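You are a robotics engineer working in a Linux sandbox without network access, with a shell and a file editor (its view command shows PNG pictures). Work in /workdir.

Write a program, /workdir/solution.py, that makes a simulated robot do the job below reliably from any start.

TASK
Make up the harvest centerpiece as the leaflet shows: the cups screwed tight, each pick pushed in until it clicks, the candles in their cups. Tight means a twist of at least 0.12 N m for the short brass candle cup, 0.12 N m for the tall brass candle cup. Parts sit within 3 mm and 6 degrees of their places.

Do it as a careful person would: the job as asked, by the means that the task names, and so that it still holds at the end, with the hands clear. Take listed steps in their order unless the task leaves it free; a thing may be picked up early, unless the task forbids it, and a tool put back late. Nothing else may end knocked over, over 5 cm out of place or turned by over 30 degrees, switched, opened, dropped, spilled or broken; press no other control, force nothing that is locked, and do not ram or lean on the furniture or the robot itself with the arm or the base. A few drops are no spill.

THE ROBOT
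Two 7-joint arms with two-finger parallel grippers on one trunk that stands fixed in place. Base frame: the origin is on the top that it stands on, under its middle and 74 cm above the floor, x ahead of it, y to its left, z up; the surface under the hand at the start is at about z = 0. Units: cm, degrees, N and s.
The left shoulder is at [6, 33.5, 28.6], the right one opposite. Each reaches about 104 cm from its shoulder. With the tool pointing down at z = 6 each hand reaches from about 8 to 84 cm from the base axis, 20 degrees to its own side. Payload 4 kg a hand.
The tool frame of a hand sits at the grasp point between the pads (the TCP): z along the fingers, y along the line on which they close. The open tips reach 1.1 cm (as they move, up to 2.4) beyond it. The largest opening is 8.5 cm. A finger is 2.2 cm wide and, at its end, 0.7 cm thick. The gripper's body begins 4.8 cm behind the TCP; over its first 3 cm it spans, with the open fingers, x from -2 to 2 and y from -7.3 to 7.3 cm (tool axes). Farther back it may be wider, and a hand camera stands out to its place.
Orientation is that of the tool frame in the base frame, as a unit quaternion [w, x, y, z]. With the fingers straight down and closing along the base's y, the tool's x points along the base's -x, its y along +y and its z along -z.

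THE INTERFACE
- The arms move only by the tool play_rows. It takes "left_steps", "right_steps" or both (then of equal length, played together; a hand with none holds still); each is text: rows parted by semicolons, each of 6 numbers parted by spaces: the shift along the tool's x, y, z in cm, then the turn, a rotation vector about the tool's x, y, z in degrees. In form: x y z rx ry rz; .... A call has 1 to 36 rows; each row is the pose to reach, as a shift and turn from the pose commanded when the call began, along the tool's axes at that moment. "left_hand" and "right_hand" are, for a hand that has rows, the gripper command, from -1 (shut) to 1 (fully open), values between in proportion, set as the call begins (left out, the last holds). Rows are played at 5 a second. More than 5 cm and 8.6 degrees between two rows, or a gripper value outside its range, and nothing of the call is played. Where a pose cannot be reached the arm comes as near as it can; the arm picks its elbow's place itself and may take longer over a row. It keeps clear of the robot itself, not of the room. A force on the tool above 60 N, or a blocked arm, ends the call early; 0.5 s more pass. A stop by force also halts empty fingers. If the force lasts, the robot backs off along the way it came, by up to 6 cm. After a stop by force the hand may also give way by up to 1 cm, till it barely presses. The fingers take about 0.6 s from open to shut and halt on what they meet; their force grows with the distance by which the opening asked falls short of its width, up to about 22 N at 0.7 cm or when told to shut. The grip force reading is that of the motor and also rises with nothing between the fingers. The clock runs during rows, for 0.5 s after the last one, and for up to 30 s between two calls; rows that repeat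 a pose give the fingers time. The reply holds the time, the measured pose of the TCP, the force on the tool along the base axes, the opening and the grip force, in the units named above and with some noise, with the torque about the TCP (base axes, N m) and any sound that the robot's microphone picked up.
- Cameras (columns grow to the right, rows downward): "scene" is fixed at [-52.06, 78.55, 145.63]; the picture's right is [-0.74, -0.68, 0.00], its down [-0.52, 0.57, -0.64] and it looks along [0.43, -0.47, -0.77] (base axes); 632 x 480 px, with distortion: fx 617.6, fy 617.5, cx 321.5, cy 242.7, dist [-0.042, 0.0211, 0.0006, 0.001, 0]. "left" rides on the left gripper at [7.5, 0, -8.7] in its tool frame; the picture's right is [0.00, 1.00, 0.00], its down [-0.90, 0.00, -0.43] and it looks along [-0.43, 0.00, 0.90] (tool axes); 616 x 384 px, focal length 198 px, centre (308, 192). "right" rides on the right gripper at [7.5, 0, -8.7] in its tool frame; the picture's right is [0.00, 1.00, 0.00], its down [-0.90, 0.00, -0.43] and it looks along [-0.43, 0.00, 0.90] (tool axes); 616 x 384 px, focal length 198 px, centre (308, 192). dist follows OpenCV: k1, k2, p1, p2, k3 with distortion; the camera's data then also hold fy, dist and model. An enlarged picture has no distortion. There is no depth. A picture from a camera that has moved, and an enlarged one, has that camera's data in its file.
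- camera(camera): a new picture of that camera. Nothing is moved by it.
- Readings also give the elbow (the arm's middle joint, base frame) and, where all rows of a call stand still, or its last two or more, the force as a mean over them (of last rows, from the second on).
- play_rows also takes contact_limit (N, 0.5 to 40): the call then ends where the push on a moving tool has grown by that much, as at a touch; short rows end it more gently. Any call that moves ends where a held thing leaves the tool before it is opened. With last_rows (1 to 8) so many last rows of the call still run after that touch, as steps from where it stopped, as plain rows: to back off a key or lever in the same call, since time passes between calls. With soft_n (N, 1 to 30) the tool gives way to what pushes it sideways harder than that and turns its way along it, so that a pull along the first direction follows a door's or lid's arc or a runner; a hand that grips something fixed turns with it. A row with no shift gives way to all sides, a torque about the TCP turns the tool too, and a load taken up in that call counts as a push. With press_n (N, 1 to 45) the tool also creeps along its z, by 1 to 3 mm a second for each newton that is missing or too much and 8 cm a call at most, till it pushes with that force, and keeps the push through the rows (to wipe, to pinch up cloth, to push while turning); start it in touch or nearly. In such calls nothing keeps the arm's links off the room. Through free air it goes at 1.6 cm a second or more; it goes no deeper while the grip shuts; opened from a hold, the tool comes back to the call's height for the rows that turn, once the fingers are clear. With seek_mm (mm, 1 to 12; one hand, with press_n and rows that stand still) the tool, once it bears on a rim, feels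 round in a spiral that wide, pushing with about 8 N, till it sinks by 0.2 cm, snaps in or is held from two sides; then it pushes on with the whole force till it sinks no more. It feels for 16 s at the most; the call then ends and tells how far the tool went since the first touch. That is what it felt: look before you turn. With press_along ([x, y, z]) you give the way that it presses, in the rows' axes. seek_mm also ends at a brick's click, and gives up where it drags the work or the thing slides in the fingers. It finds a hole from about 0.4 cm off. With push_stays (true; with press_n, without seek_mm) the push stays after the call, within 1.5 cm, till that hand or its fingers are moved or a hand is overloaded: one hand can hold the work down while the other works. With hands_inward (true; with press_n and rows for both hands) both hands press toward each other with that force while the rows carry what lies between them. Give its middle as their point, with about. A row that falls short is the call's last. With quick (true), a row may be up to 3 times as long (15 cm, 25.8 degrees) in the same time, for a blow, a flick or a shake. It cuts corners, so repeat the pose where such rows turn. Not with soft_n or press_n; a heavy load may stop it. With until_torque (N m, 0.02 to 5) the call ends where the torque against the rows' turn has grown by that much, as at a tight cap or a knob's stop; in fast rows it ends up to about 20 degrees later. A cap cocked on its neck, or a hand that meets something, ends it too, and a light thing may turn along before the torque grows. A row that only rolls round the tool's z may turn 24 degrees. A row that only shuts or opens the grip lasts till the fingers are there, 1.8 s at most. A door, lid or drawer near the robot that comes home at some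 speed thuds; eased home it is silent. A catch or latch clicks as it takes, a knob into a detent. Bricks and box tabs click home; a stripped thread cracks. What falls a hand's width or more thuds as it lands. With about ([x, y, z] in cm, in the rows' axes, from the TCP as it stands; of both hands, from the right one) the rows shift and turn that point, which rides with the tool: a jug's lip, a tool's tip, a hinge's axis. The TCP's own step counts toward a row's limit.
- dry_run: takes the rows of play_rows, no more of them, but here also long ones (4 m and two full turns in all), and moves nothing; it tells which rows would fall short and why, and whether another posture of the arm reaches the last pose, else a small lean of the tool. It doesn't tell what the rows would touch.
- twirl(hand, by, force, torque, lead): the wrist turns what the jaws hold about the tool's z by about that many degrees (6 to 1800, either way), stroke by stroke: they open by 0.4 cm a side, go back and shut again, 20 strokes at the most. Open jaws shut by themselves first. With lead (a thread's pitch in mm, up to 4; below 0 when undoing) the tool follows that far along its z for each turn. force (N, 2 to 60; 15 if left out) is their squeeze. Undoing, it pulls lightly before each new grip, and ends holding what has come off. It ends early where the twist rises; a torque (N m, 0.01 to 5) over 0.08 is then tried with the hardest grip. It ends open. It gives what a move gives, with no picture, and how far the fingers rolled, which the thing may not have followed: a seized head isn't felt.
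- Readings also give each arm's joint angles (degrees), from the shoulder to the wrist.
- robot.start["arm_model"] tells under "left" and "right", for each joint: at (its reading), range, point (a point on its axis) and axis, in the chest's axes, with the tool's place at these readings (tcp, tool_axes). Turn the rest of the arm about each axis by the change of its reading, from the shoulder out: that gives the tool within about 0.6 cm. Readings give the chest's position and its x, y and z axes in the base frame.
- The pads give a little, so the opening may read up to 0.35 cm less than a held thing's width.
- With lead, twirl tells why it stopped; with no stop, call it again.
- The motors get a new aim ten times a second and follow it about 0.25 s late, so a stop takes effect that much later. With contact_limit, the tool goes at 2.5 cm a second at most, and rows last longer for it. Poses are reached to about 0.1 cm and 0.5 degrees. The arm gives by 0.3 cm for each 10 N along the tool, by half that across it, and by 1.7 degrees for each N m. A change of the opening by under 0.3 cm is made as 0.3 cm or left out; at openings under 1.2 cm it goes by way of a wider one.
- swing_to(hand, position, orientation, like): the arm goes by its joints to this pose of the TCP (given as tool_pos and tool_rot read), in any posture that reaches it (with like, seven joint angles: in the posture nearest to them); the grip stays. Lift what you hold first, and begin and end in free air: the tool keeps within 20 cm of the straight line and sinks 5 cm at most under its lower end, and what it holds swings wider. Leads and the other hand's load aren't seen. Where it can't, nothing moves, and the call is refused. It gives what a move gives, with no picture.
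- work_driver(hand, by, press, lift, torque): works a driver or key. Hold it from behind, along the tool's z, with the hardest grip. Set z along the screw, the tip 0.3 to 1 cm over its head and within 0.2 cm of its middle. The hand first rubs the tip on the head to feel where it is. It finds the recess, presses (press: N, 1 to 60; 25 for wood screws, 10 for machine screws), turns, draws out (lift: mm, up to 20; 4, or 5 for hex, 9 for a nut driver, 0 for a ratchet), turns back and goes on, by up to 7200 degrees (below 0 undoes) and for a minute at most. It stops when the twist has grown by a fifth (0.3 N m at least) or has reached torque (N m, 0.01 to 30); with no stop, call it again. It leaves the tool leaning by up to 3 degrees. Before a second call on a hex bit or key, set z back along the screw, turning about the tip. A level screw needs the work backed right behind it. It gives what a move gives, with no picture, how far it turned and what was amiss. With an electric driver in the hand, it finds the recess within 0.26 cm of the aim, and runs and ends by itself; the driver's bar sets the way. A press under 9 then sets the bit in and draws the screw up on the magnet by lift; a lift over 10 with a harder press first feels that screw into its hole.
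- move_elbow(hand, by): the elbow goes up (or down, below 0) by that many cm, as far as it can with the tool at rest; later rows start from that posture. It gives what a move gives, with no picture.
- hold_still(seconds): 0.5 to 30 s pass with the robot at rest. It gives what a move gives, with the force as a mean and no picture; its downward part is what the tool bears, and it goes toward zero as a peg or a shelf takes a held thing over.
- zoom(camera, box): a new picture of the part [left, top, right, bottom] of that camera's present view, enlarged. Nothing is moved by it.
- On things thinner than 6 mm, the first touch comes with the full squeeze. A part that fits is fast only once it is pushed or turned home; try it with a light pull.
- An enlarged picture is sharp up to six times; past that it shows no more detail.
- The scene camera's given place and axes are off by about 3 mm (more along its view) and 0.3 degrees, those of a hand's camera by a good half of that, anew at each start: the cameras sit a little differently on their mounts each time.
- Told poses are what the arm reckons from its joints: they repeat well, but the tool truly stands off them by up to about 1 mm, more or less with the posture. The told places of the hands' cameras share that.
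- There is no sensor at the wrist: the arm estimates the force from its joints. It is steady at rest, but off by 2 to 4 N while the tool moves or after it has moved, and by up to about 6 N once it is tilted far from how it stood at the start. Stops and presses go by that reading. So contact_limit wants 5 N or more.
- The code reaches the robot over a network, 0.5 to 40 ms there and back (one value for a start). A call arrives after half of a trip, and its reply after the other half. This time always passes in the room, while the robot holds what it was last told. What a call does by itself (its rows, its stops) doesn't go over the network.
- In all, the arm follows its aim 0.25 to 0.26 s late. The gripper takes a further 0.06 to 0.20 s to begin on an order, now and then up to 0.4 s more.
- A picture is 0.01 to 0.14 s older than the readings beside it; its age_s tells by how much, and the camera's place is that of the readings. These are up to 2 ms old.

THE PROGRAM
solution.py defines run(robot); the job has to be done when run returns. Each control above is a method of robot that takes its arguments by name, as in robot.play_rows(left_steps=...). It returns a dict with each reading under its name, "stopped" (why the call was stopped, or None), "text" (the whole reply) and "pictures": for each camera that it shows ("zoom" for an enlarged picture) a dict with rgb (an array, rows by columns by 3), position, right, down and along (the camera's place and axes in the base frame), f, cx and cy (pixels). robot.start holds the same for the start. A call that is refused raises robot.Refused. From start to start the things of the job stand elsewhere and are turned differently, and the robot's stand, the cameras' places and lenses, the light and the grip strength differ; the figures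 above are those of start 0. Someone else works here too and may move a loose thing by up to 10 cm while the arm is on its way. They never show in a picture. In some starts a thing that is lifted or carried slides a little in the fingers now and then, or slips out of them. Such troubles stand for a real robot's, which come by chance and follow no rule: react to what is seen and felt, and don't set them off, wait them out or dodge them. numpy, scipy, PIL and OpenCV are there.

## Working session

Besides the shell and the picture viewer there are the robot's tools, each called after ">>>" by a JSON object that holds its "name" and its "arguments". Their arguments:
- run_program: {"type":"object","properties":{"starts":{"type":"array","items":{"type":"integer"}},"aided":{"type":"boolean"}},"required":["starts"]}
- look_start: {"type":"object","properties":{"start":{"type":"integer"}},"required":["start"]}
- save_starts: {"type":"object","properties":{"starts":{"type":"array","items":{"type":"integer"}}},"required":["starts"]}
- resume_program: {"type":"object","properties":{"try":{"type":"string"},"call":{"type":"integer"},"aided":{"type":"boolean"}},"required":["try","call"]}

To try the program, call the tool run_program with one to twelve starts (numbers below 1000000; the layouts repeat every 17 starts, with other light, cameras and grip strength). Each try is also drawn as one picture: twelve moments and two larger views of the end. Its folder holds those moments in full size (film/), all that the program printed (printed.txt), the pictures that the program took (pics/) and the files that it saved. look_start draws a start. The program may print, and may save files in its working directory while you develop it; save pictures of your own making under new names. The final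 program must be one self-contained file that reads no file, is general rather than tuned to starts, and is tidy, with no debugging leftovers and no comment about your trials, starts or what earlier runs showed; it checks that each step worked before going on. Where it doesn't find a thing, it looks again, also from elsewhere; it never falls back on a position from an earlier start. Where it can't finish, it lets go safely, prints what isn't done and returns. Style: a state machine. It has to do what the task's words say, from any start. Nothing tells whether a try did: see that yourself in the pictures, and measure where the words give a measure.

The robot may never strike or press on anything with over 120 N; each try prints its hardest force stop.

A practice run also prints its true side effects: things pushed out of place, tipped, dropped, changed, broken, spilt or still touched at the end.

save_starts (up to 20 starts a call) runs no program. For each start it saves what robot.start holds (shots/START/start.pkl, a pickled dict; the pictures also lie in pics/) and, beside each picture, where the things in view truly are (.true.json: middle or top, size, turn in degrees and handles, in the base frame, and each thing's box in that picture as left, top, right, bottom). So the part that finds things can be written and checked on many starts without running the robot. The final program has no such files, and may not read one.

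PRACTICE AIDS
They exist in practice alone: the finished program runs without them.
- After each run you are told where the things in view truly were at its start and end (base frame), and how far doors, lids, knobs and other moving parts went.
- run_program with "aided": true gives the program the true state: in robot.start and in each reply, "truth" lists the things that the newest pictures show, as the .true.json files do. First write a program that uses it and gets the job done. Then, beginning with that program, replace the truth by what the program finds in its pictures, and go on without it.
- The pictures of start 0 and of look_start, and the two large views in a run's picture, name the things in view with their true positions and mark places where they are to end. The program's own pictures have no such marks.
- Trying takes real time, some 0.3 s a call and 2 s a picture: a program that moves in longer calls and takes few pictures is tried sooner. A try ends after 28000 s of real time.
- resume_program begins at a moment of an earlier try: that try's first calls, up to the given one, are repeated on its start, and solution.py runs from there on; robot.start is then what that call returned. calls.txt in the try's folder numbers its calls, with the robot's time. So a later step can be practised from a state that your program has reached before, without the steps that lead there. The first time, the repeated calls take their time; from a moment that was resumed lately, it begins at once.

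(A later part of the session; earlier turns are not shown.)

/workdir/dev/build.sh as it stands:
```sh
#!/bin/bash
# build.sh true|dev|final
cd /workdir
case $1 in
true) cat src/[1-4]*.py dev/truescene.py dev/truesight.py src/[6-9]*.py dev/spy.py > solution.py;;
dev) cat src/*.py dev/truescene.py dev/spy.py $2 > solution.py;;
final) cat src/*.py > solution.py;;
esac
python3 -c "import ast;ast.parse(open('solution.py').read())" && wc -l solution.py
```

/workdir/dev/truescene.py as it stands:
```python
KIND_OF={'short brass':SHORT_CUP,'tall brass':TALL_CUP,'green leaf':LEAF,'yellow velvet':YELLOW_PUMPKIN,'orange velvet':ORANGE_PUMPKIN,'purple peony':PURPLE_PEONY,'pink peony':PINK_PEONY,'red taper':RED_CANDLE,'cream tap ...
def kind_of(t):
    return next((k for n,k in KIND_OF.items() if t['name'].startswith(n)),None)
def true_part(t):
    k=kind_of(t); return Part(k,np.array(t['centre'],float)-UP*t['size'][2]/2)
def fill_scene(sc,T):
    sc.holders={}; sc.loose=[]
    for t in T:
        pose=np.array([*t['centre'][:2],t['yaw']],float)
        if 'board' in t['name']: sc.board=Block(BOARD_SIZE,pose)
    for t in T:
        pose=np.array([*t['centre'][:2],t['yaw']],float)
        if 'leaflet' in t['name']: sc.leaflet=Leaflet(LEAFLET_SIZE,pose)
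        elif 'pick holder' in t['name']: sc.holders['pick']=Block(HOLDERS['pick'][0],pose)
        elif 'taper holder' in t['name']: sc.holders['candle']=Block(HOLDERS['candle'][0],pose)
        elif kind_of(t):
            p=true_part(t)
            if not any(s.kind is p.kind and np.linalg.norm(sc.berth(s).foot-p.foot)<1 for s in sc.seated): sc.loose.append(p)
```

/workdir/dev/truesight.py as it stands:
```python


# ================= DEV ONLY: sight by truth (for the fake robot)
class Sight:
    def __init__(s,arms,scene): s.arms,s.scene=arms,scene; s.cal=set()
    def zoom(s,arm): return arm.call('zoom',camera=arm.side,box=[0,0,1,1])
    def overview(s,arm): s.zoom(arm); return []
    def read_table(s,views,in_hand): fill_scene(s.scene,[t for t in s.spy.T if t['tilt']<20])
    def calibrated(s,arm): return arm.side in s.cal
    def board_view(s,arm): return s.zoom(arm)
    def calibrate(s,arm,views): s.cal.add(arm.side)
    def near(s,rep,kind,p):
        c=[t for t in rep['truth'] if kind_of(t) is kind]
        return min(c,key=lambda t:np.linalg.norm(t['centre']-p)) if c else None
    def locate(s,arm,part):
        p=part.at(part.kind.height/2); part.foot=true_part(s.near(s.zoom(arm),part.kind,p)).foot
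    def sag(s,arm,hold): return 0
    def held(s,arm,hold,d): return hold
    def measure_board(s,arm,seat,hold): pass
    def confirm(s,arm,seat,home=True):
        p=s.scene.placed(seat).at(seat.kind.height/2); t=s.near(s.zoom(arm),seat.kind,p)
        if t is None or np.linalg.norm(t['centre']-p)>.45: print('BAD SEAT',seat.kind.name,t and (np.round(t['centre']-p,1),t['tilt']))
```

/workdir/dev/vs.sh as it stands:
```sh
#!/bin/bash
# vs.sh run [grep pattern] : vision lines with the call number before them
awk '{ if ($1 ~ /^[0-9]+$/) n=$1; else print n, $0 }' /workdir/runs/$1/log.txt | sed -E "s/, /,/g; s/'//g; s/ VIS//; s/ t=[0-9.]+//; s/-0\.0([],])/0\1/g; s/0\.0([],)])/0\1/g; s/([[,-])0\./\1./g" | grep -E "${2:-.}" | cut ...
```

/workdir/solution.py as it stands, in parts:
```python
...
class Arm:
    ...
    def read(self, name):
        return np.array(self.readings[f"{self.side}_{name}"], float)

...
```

>>> {"name": "run_program", "arguments": {"starts": [72,78,95,102,112], "aided": true}}

```text
start 72: the program ran to its end; ended at 1297 s after 540 calls; force stops 0; side effects: none; picture: runs/031_start72/film.png
truly, at the start (base frame, cm): centerpiece board middle [23.0, 19.6, 1.9], turned -79.0 degrees; cream taper candle middle [23.9, -15.1, 7.4], turned -65.0 degrees; red taper candle middle [26.3, -20.1, 7.4], turned -65.0 degrees; cream taper candle middle [21.5, -10.0, 7.4], turned -65.0 degrees; short brass candle cup middle [10.0, -2.1, 2.1], turned -103.0 degrees; tall brass candle cup middle [8.4, -18.3, 3.3], turned -95.0 degrees; short brass candle cup middle [4.6, -11.2, 2.1], turned -81.0 degrees; orange velvet pumpkin pick middle [24.9, 45.8, 4.3], turned -98.0 degrees; pink peony pick middle [19.1, 53.5, 4.0],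 turned -98.0 degrees; yellow velvet pumpkin pick middle [25.9, 52.6, 4.3], turned -98.0 degrees; purple peony pick middle [18.2, 46.8, 4.0], turned -98.0 degrees; green leaf pick middle [32.6, 51.6, 5.2], turned -98.0 degrees; green leaf pick middle [31.6, 44.9, 5.2], turned -98.0 degrees; centerpiece leaflet middle [51.3, 9.9, 13.3], turned -79.0 degrees; pick holder middle [25.4, 49.2, 1.4], turned -98.0 degrees; taper holder middle [23.9, -15.1, 1.3], turned -65.0 degrees
truly, at the end (base frame, cm): centerpiece board middle [23.0, 19.7, 1.9], turned -79.0 degrees; cream taper candle middle [22.9, 31.9, 12.4], turned -164.0 degrees; red taper candle middle [25.2, 20.1, 14.8], turned -35.0 degrees; cream taper candle middle [27.5, 8.3, 12.4], turned -45.0 degrees; short brass candle cup middle [22.9, 31.9, 5.1], turned -81.0 degrees; tall brass candle cup middle [25.2, 20.1, 6.3], turned -34.0 degrees; short brass candle cup middle [27.4, 8.3, 5.1], turned -40.0 degrees; orange velvet pumpkin pick middle [17.6, 32.9, 4.5], turned -38.0 degrees; pink peony pick middle [19.4, 23.8, 4.2], turned -177.0 degrees; yellow velvet pumpkin pick middle [21.1, 14.5, 4.5], turned -97.0 degrees; purple peony pick middle [22.9, 5.4, 4.2], turned 2.0 degrees; green leaf pick middle [26.8, 14.3, 5.4], turned 153.0 degrees; green leaf pick middle [24.5, 26.1, 5.4], turned -148.0 degrees
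the short cup is not seen where it was
the centerpiece is done
calls 538 cpu 121 troubles 1

start 78: the program ran to its end; ended at 1129 s after 429 calls; force stops 0; side effects: none; picture: runs/031_start78/film.png
truly, at the start (base frame, cm): centerpiece board middle [16.5, -0.7, 1.9], turned -86.0 degrees; cream taper candle middle [32.7, -22.9, 7.4], turned -120.0 degrees; red taper candle middle [29.9, -27.8, 7.4], turned -120.0 degrees; cream taper candle middle [35.5, -18.0, 7.4], turned -120.0 degrees; short brass candle cup middle [9.8, -22.5, 2.1], turned -89.0 degrees; tall brass candle cup middle [14.8, -40.8, 3.3], turned -123.0 degrees; short brass candle cup middle [21.9, -30.0, 2.1], turned -90.0 degrees; orange velvet pumpkin pick middle [27.2, 28.4, 4.3], turned -67.0 degrees; pink peony pick middle [18.3, 32.0, 4.0], turned -67.0 degrees; yellow velvet pumpkin pick middle [24.6, 34.6, 4.3], turned -67.0 degrees; green leaf pick middle [30.8, 37.3, 5.2], turned -67.0 degrees; green leaf pick middle [33.4, 31.0, 5.2], turned -67.0 degrees; centerpiece leaflet middle [51.7, -5.5, 13.3], turned -87.0 degrees; taper holder middle [32.7, -22.9, 1.3], turned -120.0 degrees; pick holder middle [25.9, 31.5, 1.4], turned -67.0 degrees
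truly, at the end (base frame, cm): centerpiece board middle [16.5, -0.8, 1.9], turned -86.0 degrees; cream taper candle middle [19.7, -12.5, 12.4], turned -130.0 degrees; red taper candle middle [18.8, -0.6, 14.8], turned -131.0 degrees; cream taper candle middle [17.8, 11.3, 12.4], turned -70.0 degrees; short brass candle cup middle [17.8, 11.4, 5.1], turned -88.0 degrees; tall brass candle cup middle [18.7, -0.6, 6.3], turned -132.0 degrees; short brass candle cup middle [19.7, -12.6, 5.1], turned -89.0 degrees; orange velvet pumpkin pick middle [12.6, 13.0, 4.5], turned -67.0 degrees; pink peony pick middle [13.4, 3.7, 4.2], turned -27.0 degrees; yellow velvet pumpkin pick middle [14.1, -5.7, 4.5], turned -38.0 degrees; purple peony pick middle [14.8, -14.9, 4.2], turned -27.0 degrees; green leaf pick middle [19.7, -6.5, 5.4], turned -157.0 degrees; green leaf pick middle [18.8, 5.4, 5.4], turned 51.0 degrees
the centerpiece is done
calls 429 cpu 88 troubles 0

start 95: the program ran to its end; ended at 1141 s after 435 calls; force stops 0; side effects: none; picture: runs/031_start95/film.png
truly, at the start (base frame, cm): centerpiece board middle [16.5, -0.7, 1.9], turned -86.0 degrees; cream taper candle middle [32.7, -22.9, 7.4], turned -120.0 degrees; red taper candle middle [29.9, -27.8, 7.4], turned -120.0 degrees; cream taper candle middle [35.5, -18.0, 7.4], turned -120.0 degrees; short brass candle cup middle [9.8, -22.5, 2.1], turned -89.0 degrees; tall brass candle cup middle [14.8, -40.8, 3.3], turned -123.0 degrees; short brass candle cup middle [21.9, -30.0, 2.1], turned -90.0 degrees; orange velvet pumpkin pick middle [27.2, 28.4, 4.3], turned -67.0 degrees; pink peony pick middle [18.3, 32.0, 4.0], turned -67.0 degrees; yellow velvet pumpkin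 pick middle [24.6, 34.6, 4.3], turned -67.0 degrees; purple peony pick middle [20.9, 25.8, 4.0], turned -67.0 degrees; green leaf pick middle [30.8, 37.3, 5.2], turned -67.0 degrees; green leaf pick middle [33.4, 31.0, 5.2], turned -67.0 degrees; centerpiece leaflet middle [51.7, -5.5, 13.3], turned -87.0 degrees; pick holder middle [25.9, 31.5, 1.4], turned -67.0 degrees; taper holder middle [32.7, -22.9, 1.3], turned -120.0 degrees
truly, at the end (base frame, cm): centerpiece board middle [16.5, -0.7, 1.9], turned -86.0 degrees; cream taper candle middle [19.7, -12.5, 12.4], turned -121.0 degrees; red taper candle middle [18.8, -0.5, 14.8], turned -130.0 degrees; cream taper candle middle [17.9, 11.5, 12.4], turned -70.0 degrees; short brass candle cup middle [17.8, 11.5, 5.1], turned -45.0 degrees; tall brass candle cup middle [18.7, -0.5, 6.3], turned -122.0 degrees; short brass candle cup middle [19.7, -12.5, 5.1], turned -88.0 degrees; orange velvet pumpkin pick middle [12.7, 13.1, 4.5], turned -68.0 degrees; pink peony pick middle [13.4, 3.8, 4.2], turned -30.0 degrees; yellow velvet pumpkin pick middle [14.1, -5.6, 4.5], turned -38.0 degrees; purple peony pick middle [14.8, -14.8, 4.2], turned -19.0 degrees; green leaf pick middle [19.7, -6.4, 5.4], turned -156.0 degrees; green leaf pick middle [18.8, 5.5, 5.4], turned 46.0 degrees
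the centerpiece is done
calls 435 cpu 90 troubles 0

start 102: the program ran to its end; ended at 1083 s after 399 calls; force stops 0; side effects: none; picture: runs/031_start102/film.png
truly, at the start (base frame, cm): centerpiece board middle [22.5, -1.6, 1.9], turned -79.0 degrees; cream taper candle middle [30.7, -30.2, 7.4], turned -97.0 degrees; red taper candle middle [30.0, -35.8, 7.4], turned -97.0 degrees; cream taper candle middle [31.5, -24.7, 7.4], turned -97.0 degrees; short brass candle cup middle [2.0, -21.3, 2.1], turned -67.0 degrees; tall brass candle cup middle [22.0, -31.8, 3.3], turned -92.0 degrees; short brass candle cup middle [17.1, -25.1, 2.1], turned -107.0 degrees; orange velvet pumpkin pick middle [30.1, 28.7, 4.3], turned -82.0 degrees; pink peony pick middle [22.5, 34.4, 4.0], turned -82.0 degrees; yellow velvet pumpkin pick middle [29.2, 35.4, 4.3], turned -82.0 degrees; purple peony pick middle [23.4, 27.7, 4.0], turned -82.0 degrees; green leaf pick middle [35.9, 36.4, 5.2], turned -82.0 degrees; green leaf pick middle [36.9, 29.6, 5.2], turned -82.0 degrees; centerpiece leaflet middle [48.9, -4.8, 13.3], turned -84.0 degrees; pick holder middle [29.7, 32.0, 1.4], turned -82.0 degrees; taper holder middle [30.7, -30.2, 1.3], turned -97.0 degrees
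truly, at the end (base frame, cm): centerpiece board middle [22.5, -1.5, 1.9], turned -79.0 degrees; cream taper candle middle [22.4, 10.8, 12.4], turned -167.0 degrees; red taper candle middle [24.6, -1.2, 14.8], turned -27.0 degrees; cream taper candle middle [26.8, -12.9, 12.4], turned -97.0 degrees; short brass candle cup middle [22.4, 10.7, 5.1], turned 24.0 degrees; tall brass candle cup middle [24.6, -1.1, 6.3], turned -80.0 degrees; short brass candle cup middle [26.8, -12.9, 5.1], turned -97.0 degrees; orange velvet pumpkin pick middle [17.1, 11.7, 4.5], turned -52.0 degrees; pink peony pick middle [18.8, 2.6, 4.2], turned -52.0 degrees; yellow velvet pumpkin pick middle [20.6, -6.6, 4.5], turned 118.0 degrees; purple peony pick middle [22.3, -15.8, 4.2], turned 8.0 degrees; green leaf pick middle [26.2, -6.9, 5.4], turned -162.0 degrees; green leaf pick middle [24.0, 4.9, 5.4], turned 57.0 degrees
the red candle is not quite where it seemed to be
the centerpiece is done
calls 399 cpu 84 troubles 1

start 112: the program ran to its end; ended at 1174 s after 452 calls; force stops 0; side effects: none; picture: runs/031_start112/film.png
truly, at the start (base frame, cm): centerpiece board middle [16.5, -0.7, 1.9], turned -86.0 degrees; cream taper candle middle [32.7, -22.9, 7.4], turned -120.0 degrees; red taper candle middle [29.9, -27.8, 7.4], turned -120.0 degrees; cream taper candle middle [35.5, -18.0, 7.4], turned -120.0 degrees; short brass candle cup middle [9.8, -22.5, 2.1], turned -89.0 degrees; short brass candle cup middle [21.9, -30.0, 2.1], turned -90.0 degrees; orange velvet pumpkin pick middle [27.2, 28.4, 4.3], turned -67.0 degrees; pink peony pick middle [18.3, 32.0, 4.0], turned -67.0 degrees; yellow velvet pumpkin pick middle [24.6, 34.6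, 4.3], turned -67.0 degrees; purple peony pick middle [20.9, 25.8, 4.0], turned -67.0 degrees; green leaf pick middle [30.8, 37.3, 5.2], turned -67.0 degrees; green leaf pick middle [33.4, 31.0, 5.2], turned -67.0 degrees; centerpiece leaflet middle [51.7, -5.5, 13.3], turned -87.0 degrees; taper holder middle [32.7, -22.9, 1.3], turned -120.0 degrees; pick holder middle [25.9, 31.5, 1.4], turned -67.0 degrees
truly, at the end (base frame, cm): centerpiece board middle [16.4, -0.7, 1.9], turned -86.0 degrees; cream taper candle middle [19.5, -12.5, 12.4], turned -130.0 degrees; red taper candle middle [18.7, -0.6, 14.8], turned -132.0 degrees; cream taper candle middle [17.7, 11.4, 12.4], turned -68.0 degrees; short brass candle cup middle [17.7, 11.4, 5.1], turned -157.0 degrees; tall brass candle cup middle [18.6, -0.5, 6.3], turned -121.0 degrees; short brass candle cup middle [19.6, -12.5, 5.1], turned -97.0 degrees; orange velvet pumpkin pick middle [12.6, 13.0, 4.5], turned -57.0 degrees; pink peony pick middle [13.3, 3.8, 4.2], turned -28.0 degrees; yellow velvet pumpkin pick middle [14.0, -5.6, 4.5], turned -37.0 degrees; purple peony pick middle [14.7, -14.9, 4.2], turned -27.0 degrees; green leaf pick middle [18.7, 5.5, 5.4], turned -157.0 degrees; green leaf pick middle [19.6, -6.5, 5.4], turned -127.0 degrees
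stopped in row 6 (left hand): the held thing left the tool; the commanded pose is now the measured one
the centerpiece is done
calls 452 cpu 114 troubles 1
```

```bash
cd /workdir; dev/build.sh final; cp solution.py /tmp/final_032.py; grep -c REFUSED runs/031_*/log.txt; grep -n "REFUSED" runs/031_start78/log.txt | cut -c1-110 | head -20; dev/vs.sh 031_start102 'read_table|locate.*candle|TROUBLE' 900 | cut -c1-900; grep -B3 -A1 "held thing left" runs/031_start112/log.txt | cut -c1-200 | head -8
```

```text
1975 solution.py
runs/031_start102/log.txt:0
runs/031_start112/log.txt:0
runs/031_start72/log.txt:2
runs/031_start78/log.txt:0
runs/031_start95/log.txt:0
24 read_table [0,.1,-1.0] 0 [(purple peony,[23.29,27.66,4.0]),(orange pumpkin,[30,28.5,4.25]),(yellow pumpkin,[29.03,35.21,4.25]),(pink peony,[22.22,34.4,4.0]),(red candle,[29.6,-36.77,7.4]),(cream candle,[31.06,-24.82,7.4]),(leaf pick,[36.65,29.55,5.2]),(cream candle,[30.21,-30.72,7.4]),(short cup,[1.57,-21.24,2.1]),(leaf pick,[35.69,36.31,5.2]),(short cup,[16.68,-25.1,2.1]),(tall cup,[21.59,-31.9,3.3])]  [[.48,.33],[.34,.16]]
300 locate cream candle ([-.19,.03,0],0,0)  [[.31,.6]]
325 locate cream candle ([-.05,.03,0],0,0)  [[.43,.64]]
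350 locate red candle ([.02,-.06,0],0,0)  [[.71,.65]]
350 TROUBLE the red candle is not quite where it seemed to be
355 locate red candle ([.03,-.08,0],0,0)  [[.68,.63]]
397 read_table [-.19,.04,-.6] 12 []  []
52 130.2 grasp play_rows left {'contact_limit': 12} p [21.87, -29.93, 3.45] w 4.93 F [-0.2, -1.3, 1.3] q [74, 62, -3, 56, 3, 63, 53]  
53 131.1 grasp play_rows left  p [21.89, -30.0, 3.54] w 4.93 F [-0.6, -2.2, 0.9] q [74, 62, -3, 56, 3, 63, 53]  
54 133.0 grasp play_rows left {'left_hand': -1.0} p [21.87, -30.0, 3.54] w 2.87 F [-0.1, -1.3, 1.5] q [74, 62, -3, 56, 3, 63, 53]  
55 134.6 lift play_rows left  p [21.93, -30.0, 8.12] w 0.81 F [-1.2, -1.3, -0.8] q [75, 58, -2, 54, 2, 68, 54] stopped in row 6 (left hand): the held thing left the tool; the commanded pose is now the
TROUBLE stopped in row 6 (left hand): the held thing left the tool; the commanded pose is now the measured one
56 136.5 recover play_rows left  p [21.94, -29.99, 13.15] w 0.0 F [-2.0, -0.7, 0.0] q [75, 55, -2, 50, 2, 74, 54]  
```

```bash
cd /workdir; for s in 78 95 112; do echo == $s; awk '/locate tall cup/{f=1} f&&/^[0-9R]/{print; n++} n>=34{exit}' runs/031_start$s/log.txt | sed -E "s/play_rows //; s/, /,/g; s/ F \[[^]]*\]//; s/HELD.*//" | cut -c1-130 | tail -28; done | head -70
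```

```text
== 78
138 494.0 carry.reach left  p [14.67,-40.83,17.55] w 2.87 q [74,69,-3,16,-18,89,-106]  
139 495.6 carry.reach swing_to left  p [18.14,-36.66,18.32] w 2.87 q [70,64,-3,24,-18,90,-98]  
140 499.6 carry.reach swing_to left  p [32.0,-4.05,16.68] w 2.87 q [39,30,-1,98,-25,58,-66]  
141 503.2 carry.reach left {'contact_limit': 15} p [31.91,-4.03,9.56] w 2.87 q [38,37,-3,103,-27,48,-61]  
142 None aim.measure_hold.held.view_of zoom left 
143 505.4 enter.tap left {'contact_limit': 10} p [31.92,-4.04,7.48] w 2.87 q [38,39,-4,104,-28,44,-59]  
144 507.3 enter.tap left {'contact_limit': 7} p [32.03,-4.02,5.89] w 2.87 q [38,41,-4,104,-29,42,-58]  
145 509.2 stand.press left {'press_n': 6} p [32.04,-4.02,5.89] w 2.87 q [38,41,-4,104,-29,42,-58]  
146 511.4 stand.release left {'left_hand': 0.028169014084507005} p [32.03,-4.01,5.89] w 4.36 q [38,41,-4,104,-29,42,-58]  
147 512.9 stand.release left  p [32.01,-4.06,9.38] w 4.36 q [38,37,-3,102,-27,47,-61]  
148 None check.locate.view_of zoom left 
149 515.0 approach left {'left_hand': 0.1455399061032865} p [32.02,-4.07,9.39] w 4.85 q [38,37,-3,102,-27,47,-61]  
150 516.6 approach.reach left  p [31.95,-4.08,16.36] w 4.85 q [40,30,-1,99,-25,57,-66]  
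151 518.6 approach.reach swing_to left  p [32.18,-3.99,17.63] w 4.85 q [55,27,1,97,0,56,-64]  
152 522.1 approach.reach left {'contact_limit': 15} p [32.12,-3.99,10.54] w 4.85 q [55,33,0,102,0,45,-64]  
153 None approach.locate.view_of zoom left 
154 523.2 grasp left  p [32.13,-4.0,10.57] w 4.85 q [55,33,0,102,0,45,-64]  
155 526.0 grasp left {'contact_limit': 12} p [32.06,-4.01,5.93] w 4.85 q [55,38,1,104,-1,38,-64]  
156 526.9 grasp left  p [32.16,-4.03,5.92] w 4.85 q [54,38,0,104,-1,37,-64]  
157 528.8 grasp left {'left_hand': -1.0} p [32.16,-4.03,5.93] w 2.84 q [54,38,0,104,-1,37,-64]  
158 530.5 lift left  p [32.17,-4.03,10.65] w 2.84 q [54,33,0,102,-1,45,-64]  
159 None carry.measure_hold.held.view_of zoom left 
160 532.9 carry.reach left  p [32.14,-4.07,17.63] w 2.84 q [55,27,0,97,-1,56,-64]  
161 534.3 carry.reach swing_to left  p [18.68,-0.6,19.66] w 2.84 q [67,15,-2,112,0,54,-60]  
162 537.8 carry.reach left {'contact_limit': 15} p [18.77,-0.63,12.51] w 2.84 q [67,22,-2,118,1,40,-60]  
163 None aim.measure_hold.held.view_of zoom left 
164 None aim.measure_board zoom left 
165 540.8 enter.tap left {'contact_limit': 10} p [18.74,-0.64,10.35] w 2.84 q [67,25,-2,120,1,35,-59]  
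== 95
143 499.0 carry.reach left  p [14.63,-40.79,17.51] w 2.88 q [74,68,0,19,-21,87,-105]  
144 501.3 carry.reach swing_to left  p [18.56,-29.86,17.04] w 2.88 q [67,58,-1,43,-24,87,-95]  
145 504.4 carry.reach swing_to left  p [32.03,-4.0,16.62] w 2.88 q [40,30,0,98,-26,58,-65]  
146 508.0 carry.reach left {'contact_limit': 15} p [31.93,-4.04,9.58] w 2.88 q [39,37,-2,102,-28,48,-60]  
147 None aim.measure_hold.held.view_of zoom left 
148 510.4 enter.tap left {'contact_limit': 10} p [31.93,-4.08,7.33] w 2.88 q [39,40,-2,103,-29,45,-58]  
149 511.4 enter.tap left {'contact_limit': 10} p [31.98,-3.94,7.32] w 2.88 q [38,39,-2,104,-29,44,-58]  
150 512.3 enter.tap left {'contact_limit': 10} p [31.93,-4.06,7.38] w 2.88 q [39,40,-2,103,-29,45,-58]  
151 514.2 enter.tap left {'contact_limit': 7} p [32.01,-4.04,5.75] w 2.88 q [38,41,-3,104,-30,43,-57]  
152 516.2 stand.press left {'press_n': 6} p [32.01,-4.04,5.75] w 2.88 q [38,41,-3,104,-30,43,-57]  
153 518.3 stand.release left {'left_hand': 0.028169014084507005} p [32.0,-4.04,5.75] w 4.37 q [38,41,-3,104,-30,43,-57]  
154 519.9 stand.release left  p [32.01,-3.98,9.47] w 4.37 q [39,37,-2,102,-28,48,-60]  
155 None check.locate.view_of zoom left 
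156 522.0 approach left {'left_hand': 0.1455399061032865} p [32.01,-3.98,9.45] w 4.83 q [39,37,-2,102,-28,48,-60]  
157 523.5 approach.reach left  p [31.98,-3.96,16.5] w 4.83 q [40,30,0,99,-26,58,-65]  
158 525.6 approach.reach swing_to left  p [31.98,-3.98,17.57] w 4.83 q [54,27,-1,97,0,56,-55]  
159 529.1 approach.reach left {'contact_limit': 15} p [32.02,-3.96,10.64] w 4.83 q [55,33,0,102,1,45,-56]  
160 None approach.locate.view_of zoom left 
161 530.3 grasp left  p [32.03,-4.0,10.61] w 4.83 q [54,33,-1,102,0,45,-55]  
162 533.0 grasp left {'contact_limit': 12} p [31.99,-3.98,5.85] w 4.83 q [54,38,-1,104,0,38,-55]  
163 533.9 grasp left  p [32.07,-4.02,5.94] w 4.83 q [54,38,-1,104,0,38,-55]  
164 535.9 grasp left {'left_hand': -1.0} p [32.03,-3.98,5.92] w 2.88 q [55,38,0,104,1,38,-56]  
165 537.6 lift left  p [32.03,-3.97,10.64] w 2.88 q [55,33,0,102,1,45,-55]  
166 None carry.measure_hold.held.view_of zoom left 
167 539.9 carry.reach left  p [32.02,-3.94,17.62] w 2.88 q [54,27,0,97,1,56,-55]  
168 541.3 carry.reach swing_to left  p [18.75,-0.44,19.65] w 2.88 q [67,14,-2,112,1,53,-60]  
169 544.9 carry.reach left {'contact_limit': 15} p [18.84,-0.48,12.51] w 2.88 q [67,22,-2,118,1,40,-60]  
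170 None aim.measure_hold.held.view_of zoom left 
== 112
171 557.5 carry.reach left  p [14.95,-40.87,17.54] w 2.87 q [74,69,-1,16,-21,89,-105]  
172 559.8 carry.reach swing_to left  p [15.66,-32.59,15.51] w 2.87 q [70,61,-2,39,-22,86,-103]  
173 563.2 carry.reach swing_to left  p [32.01,-3.94,16.57] w 2.87 q [39,30,-1,98,-25,58,-65]  
174 566.7 carry.reach left {'contact_limit': 15} p [31.99,-4.0,9.65] w 2.87 q [38,37,-3,103,-28,48,-60]  
175 None aim.measure_hold.held.view_of zoom left 
176 568.9 enter.tap left {'contact_limit': 10} p [32.01,-4.03,7.49] w 2.87 q [38,40,-3,103,-29,45,-59]  
177 570.9 enter.tap left {'contact_limit': 7} p [32.03,-3.96,5.87] w 2.87 q [37,41,-4,104,-30,42,-57]  
178 572.8 stand.press left {'press_n': 6} p [32.03,-3.96,5.87] w 2.87 q [37,41,-4,104,-30,42,-57]  
179 574.5 stand.release left {'left_hand': 0.028169014084507005} p [32.03,-3.95,5.68] w 4.35 q [37,41,-4,104,-30,42,-57]  
180 576.0 stand.release left  p [32.07,-4.0,9.4] w 4.35 q [38,37,-3,103,-28,47,-60]  
181 None check.locate.view_of zoom left 
```

```bash
cd /workdir && awk 'length>120' solution.py | wc -l && cat src/*.py | diff - solution.py | head -20; wc -l solution.py; diff solution.py /tmp/final_032.py && echo same; ls runs | tail -5; cat dev/build.sh; python -c "import ast;ast.parse(open('solution.py').read())"
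```

```text
0
1975 solution.py
same
031_start102
031_start112
031_start72
031_start78
031_start95
#!/bin/bash
# build.sh true|dev|final
cd /workdir
case $1 in
true) cat src/[1-4]*.py dev/truescene.py dev/truesight.py src/[6-9]*.py dev/spy.py > solution.py;;
dev) cat src/*.py dev/truescene.py dev/spy.py $2 > solution.py;;
final) cat src/*.py > solution.py;;
esac
python3 -c "import ast;ast.parse(open('solution.py').read())" && wc -l solution.py
```

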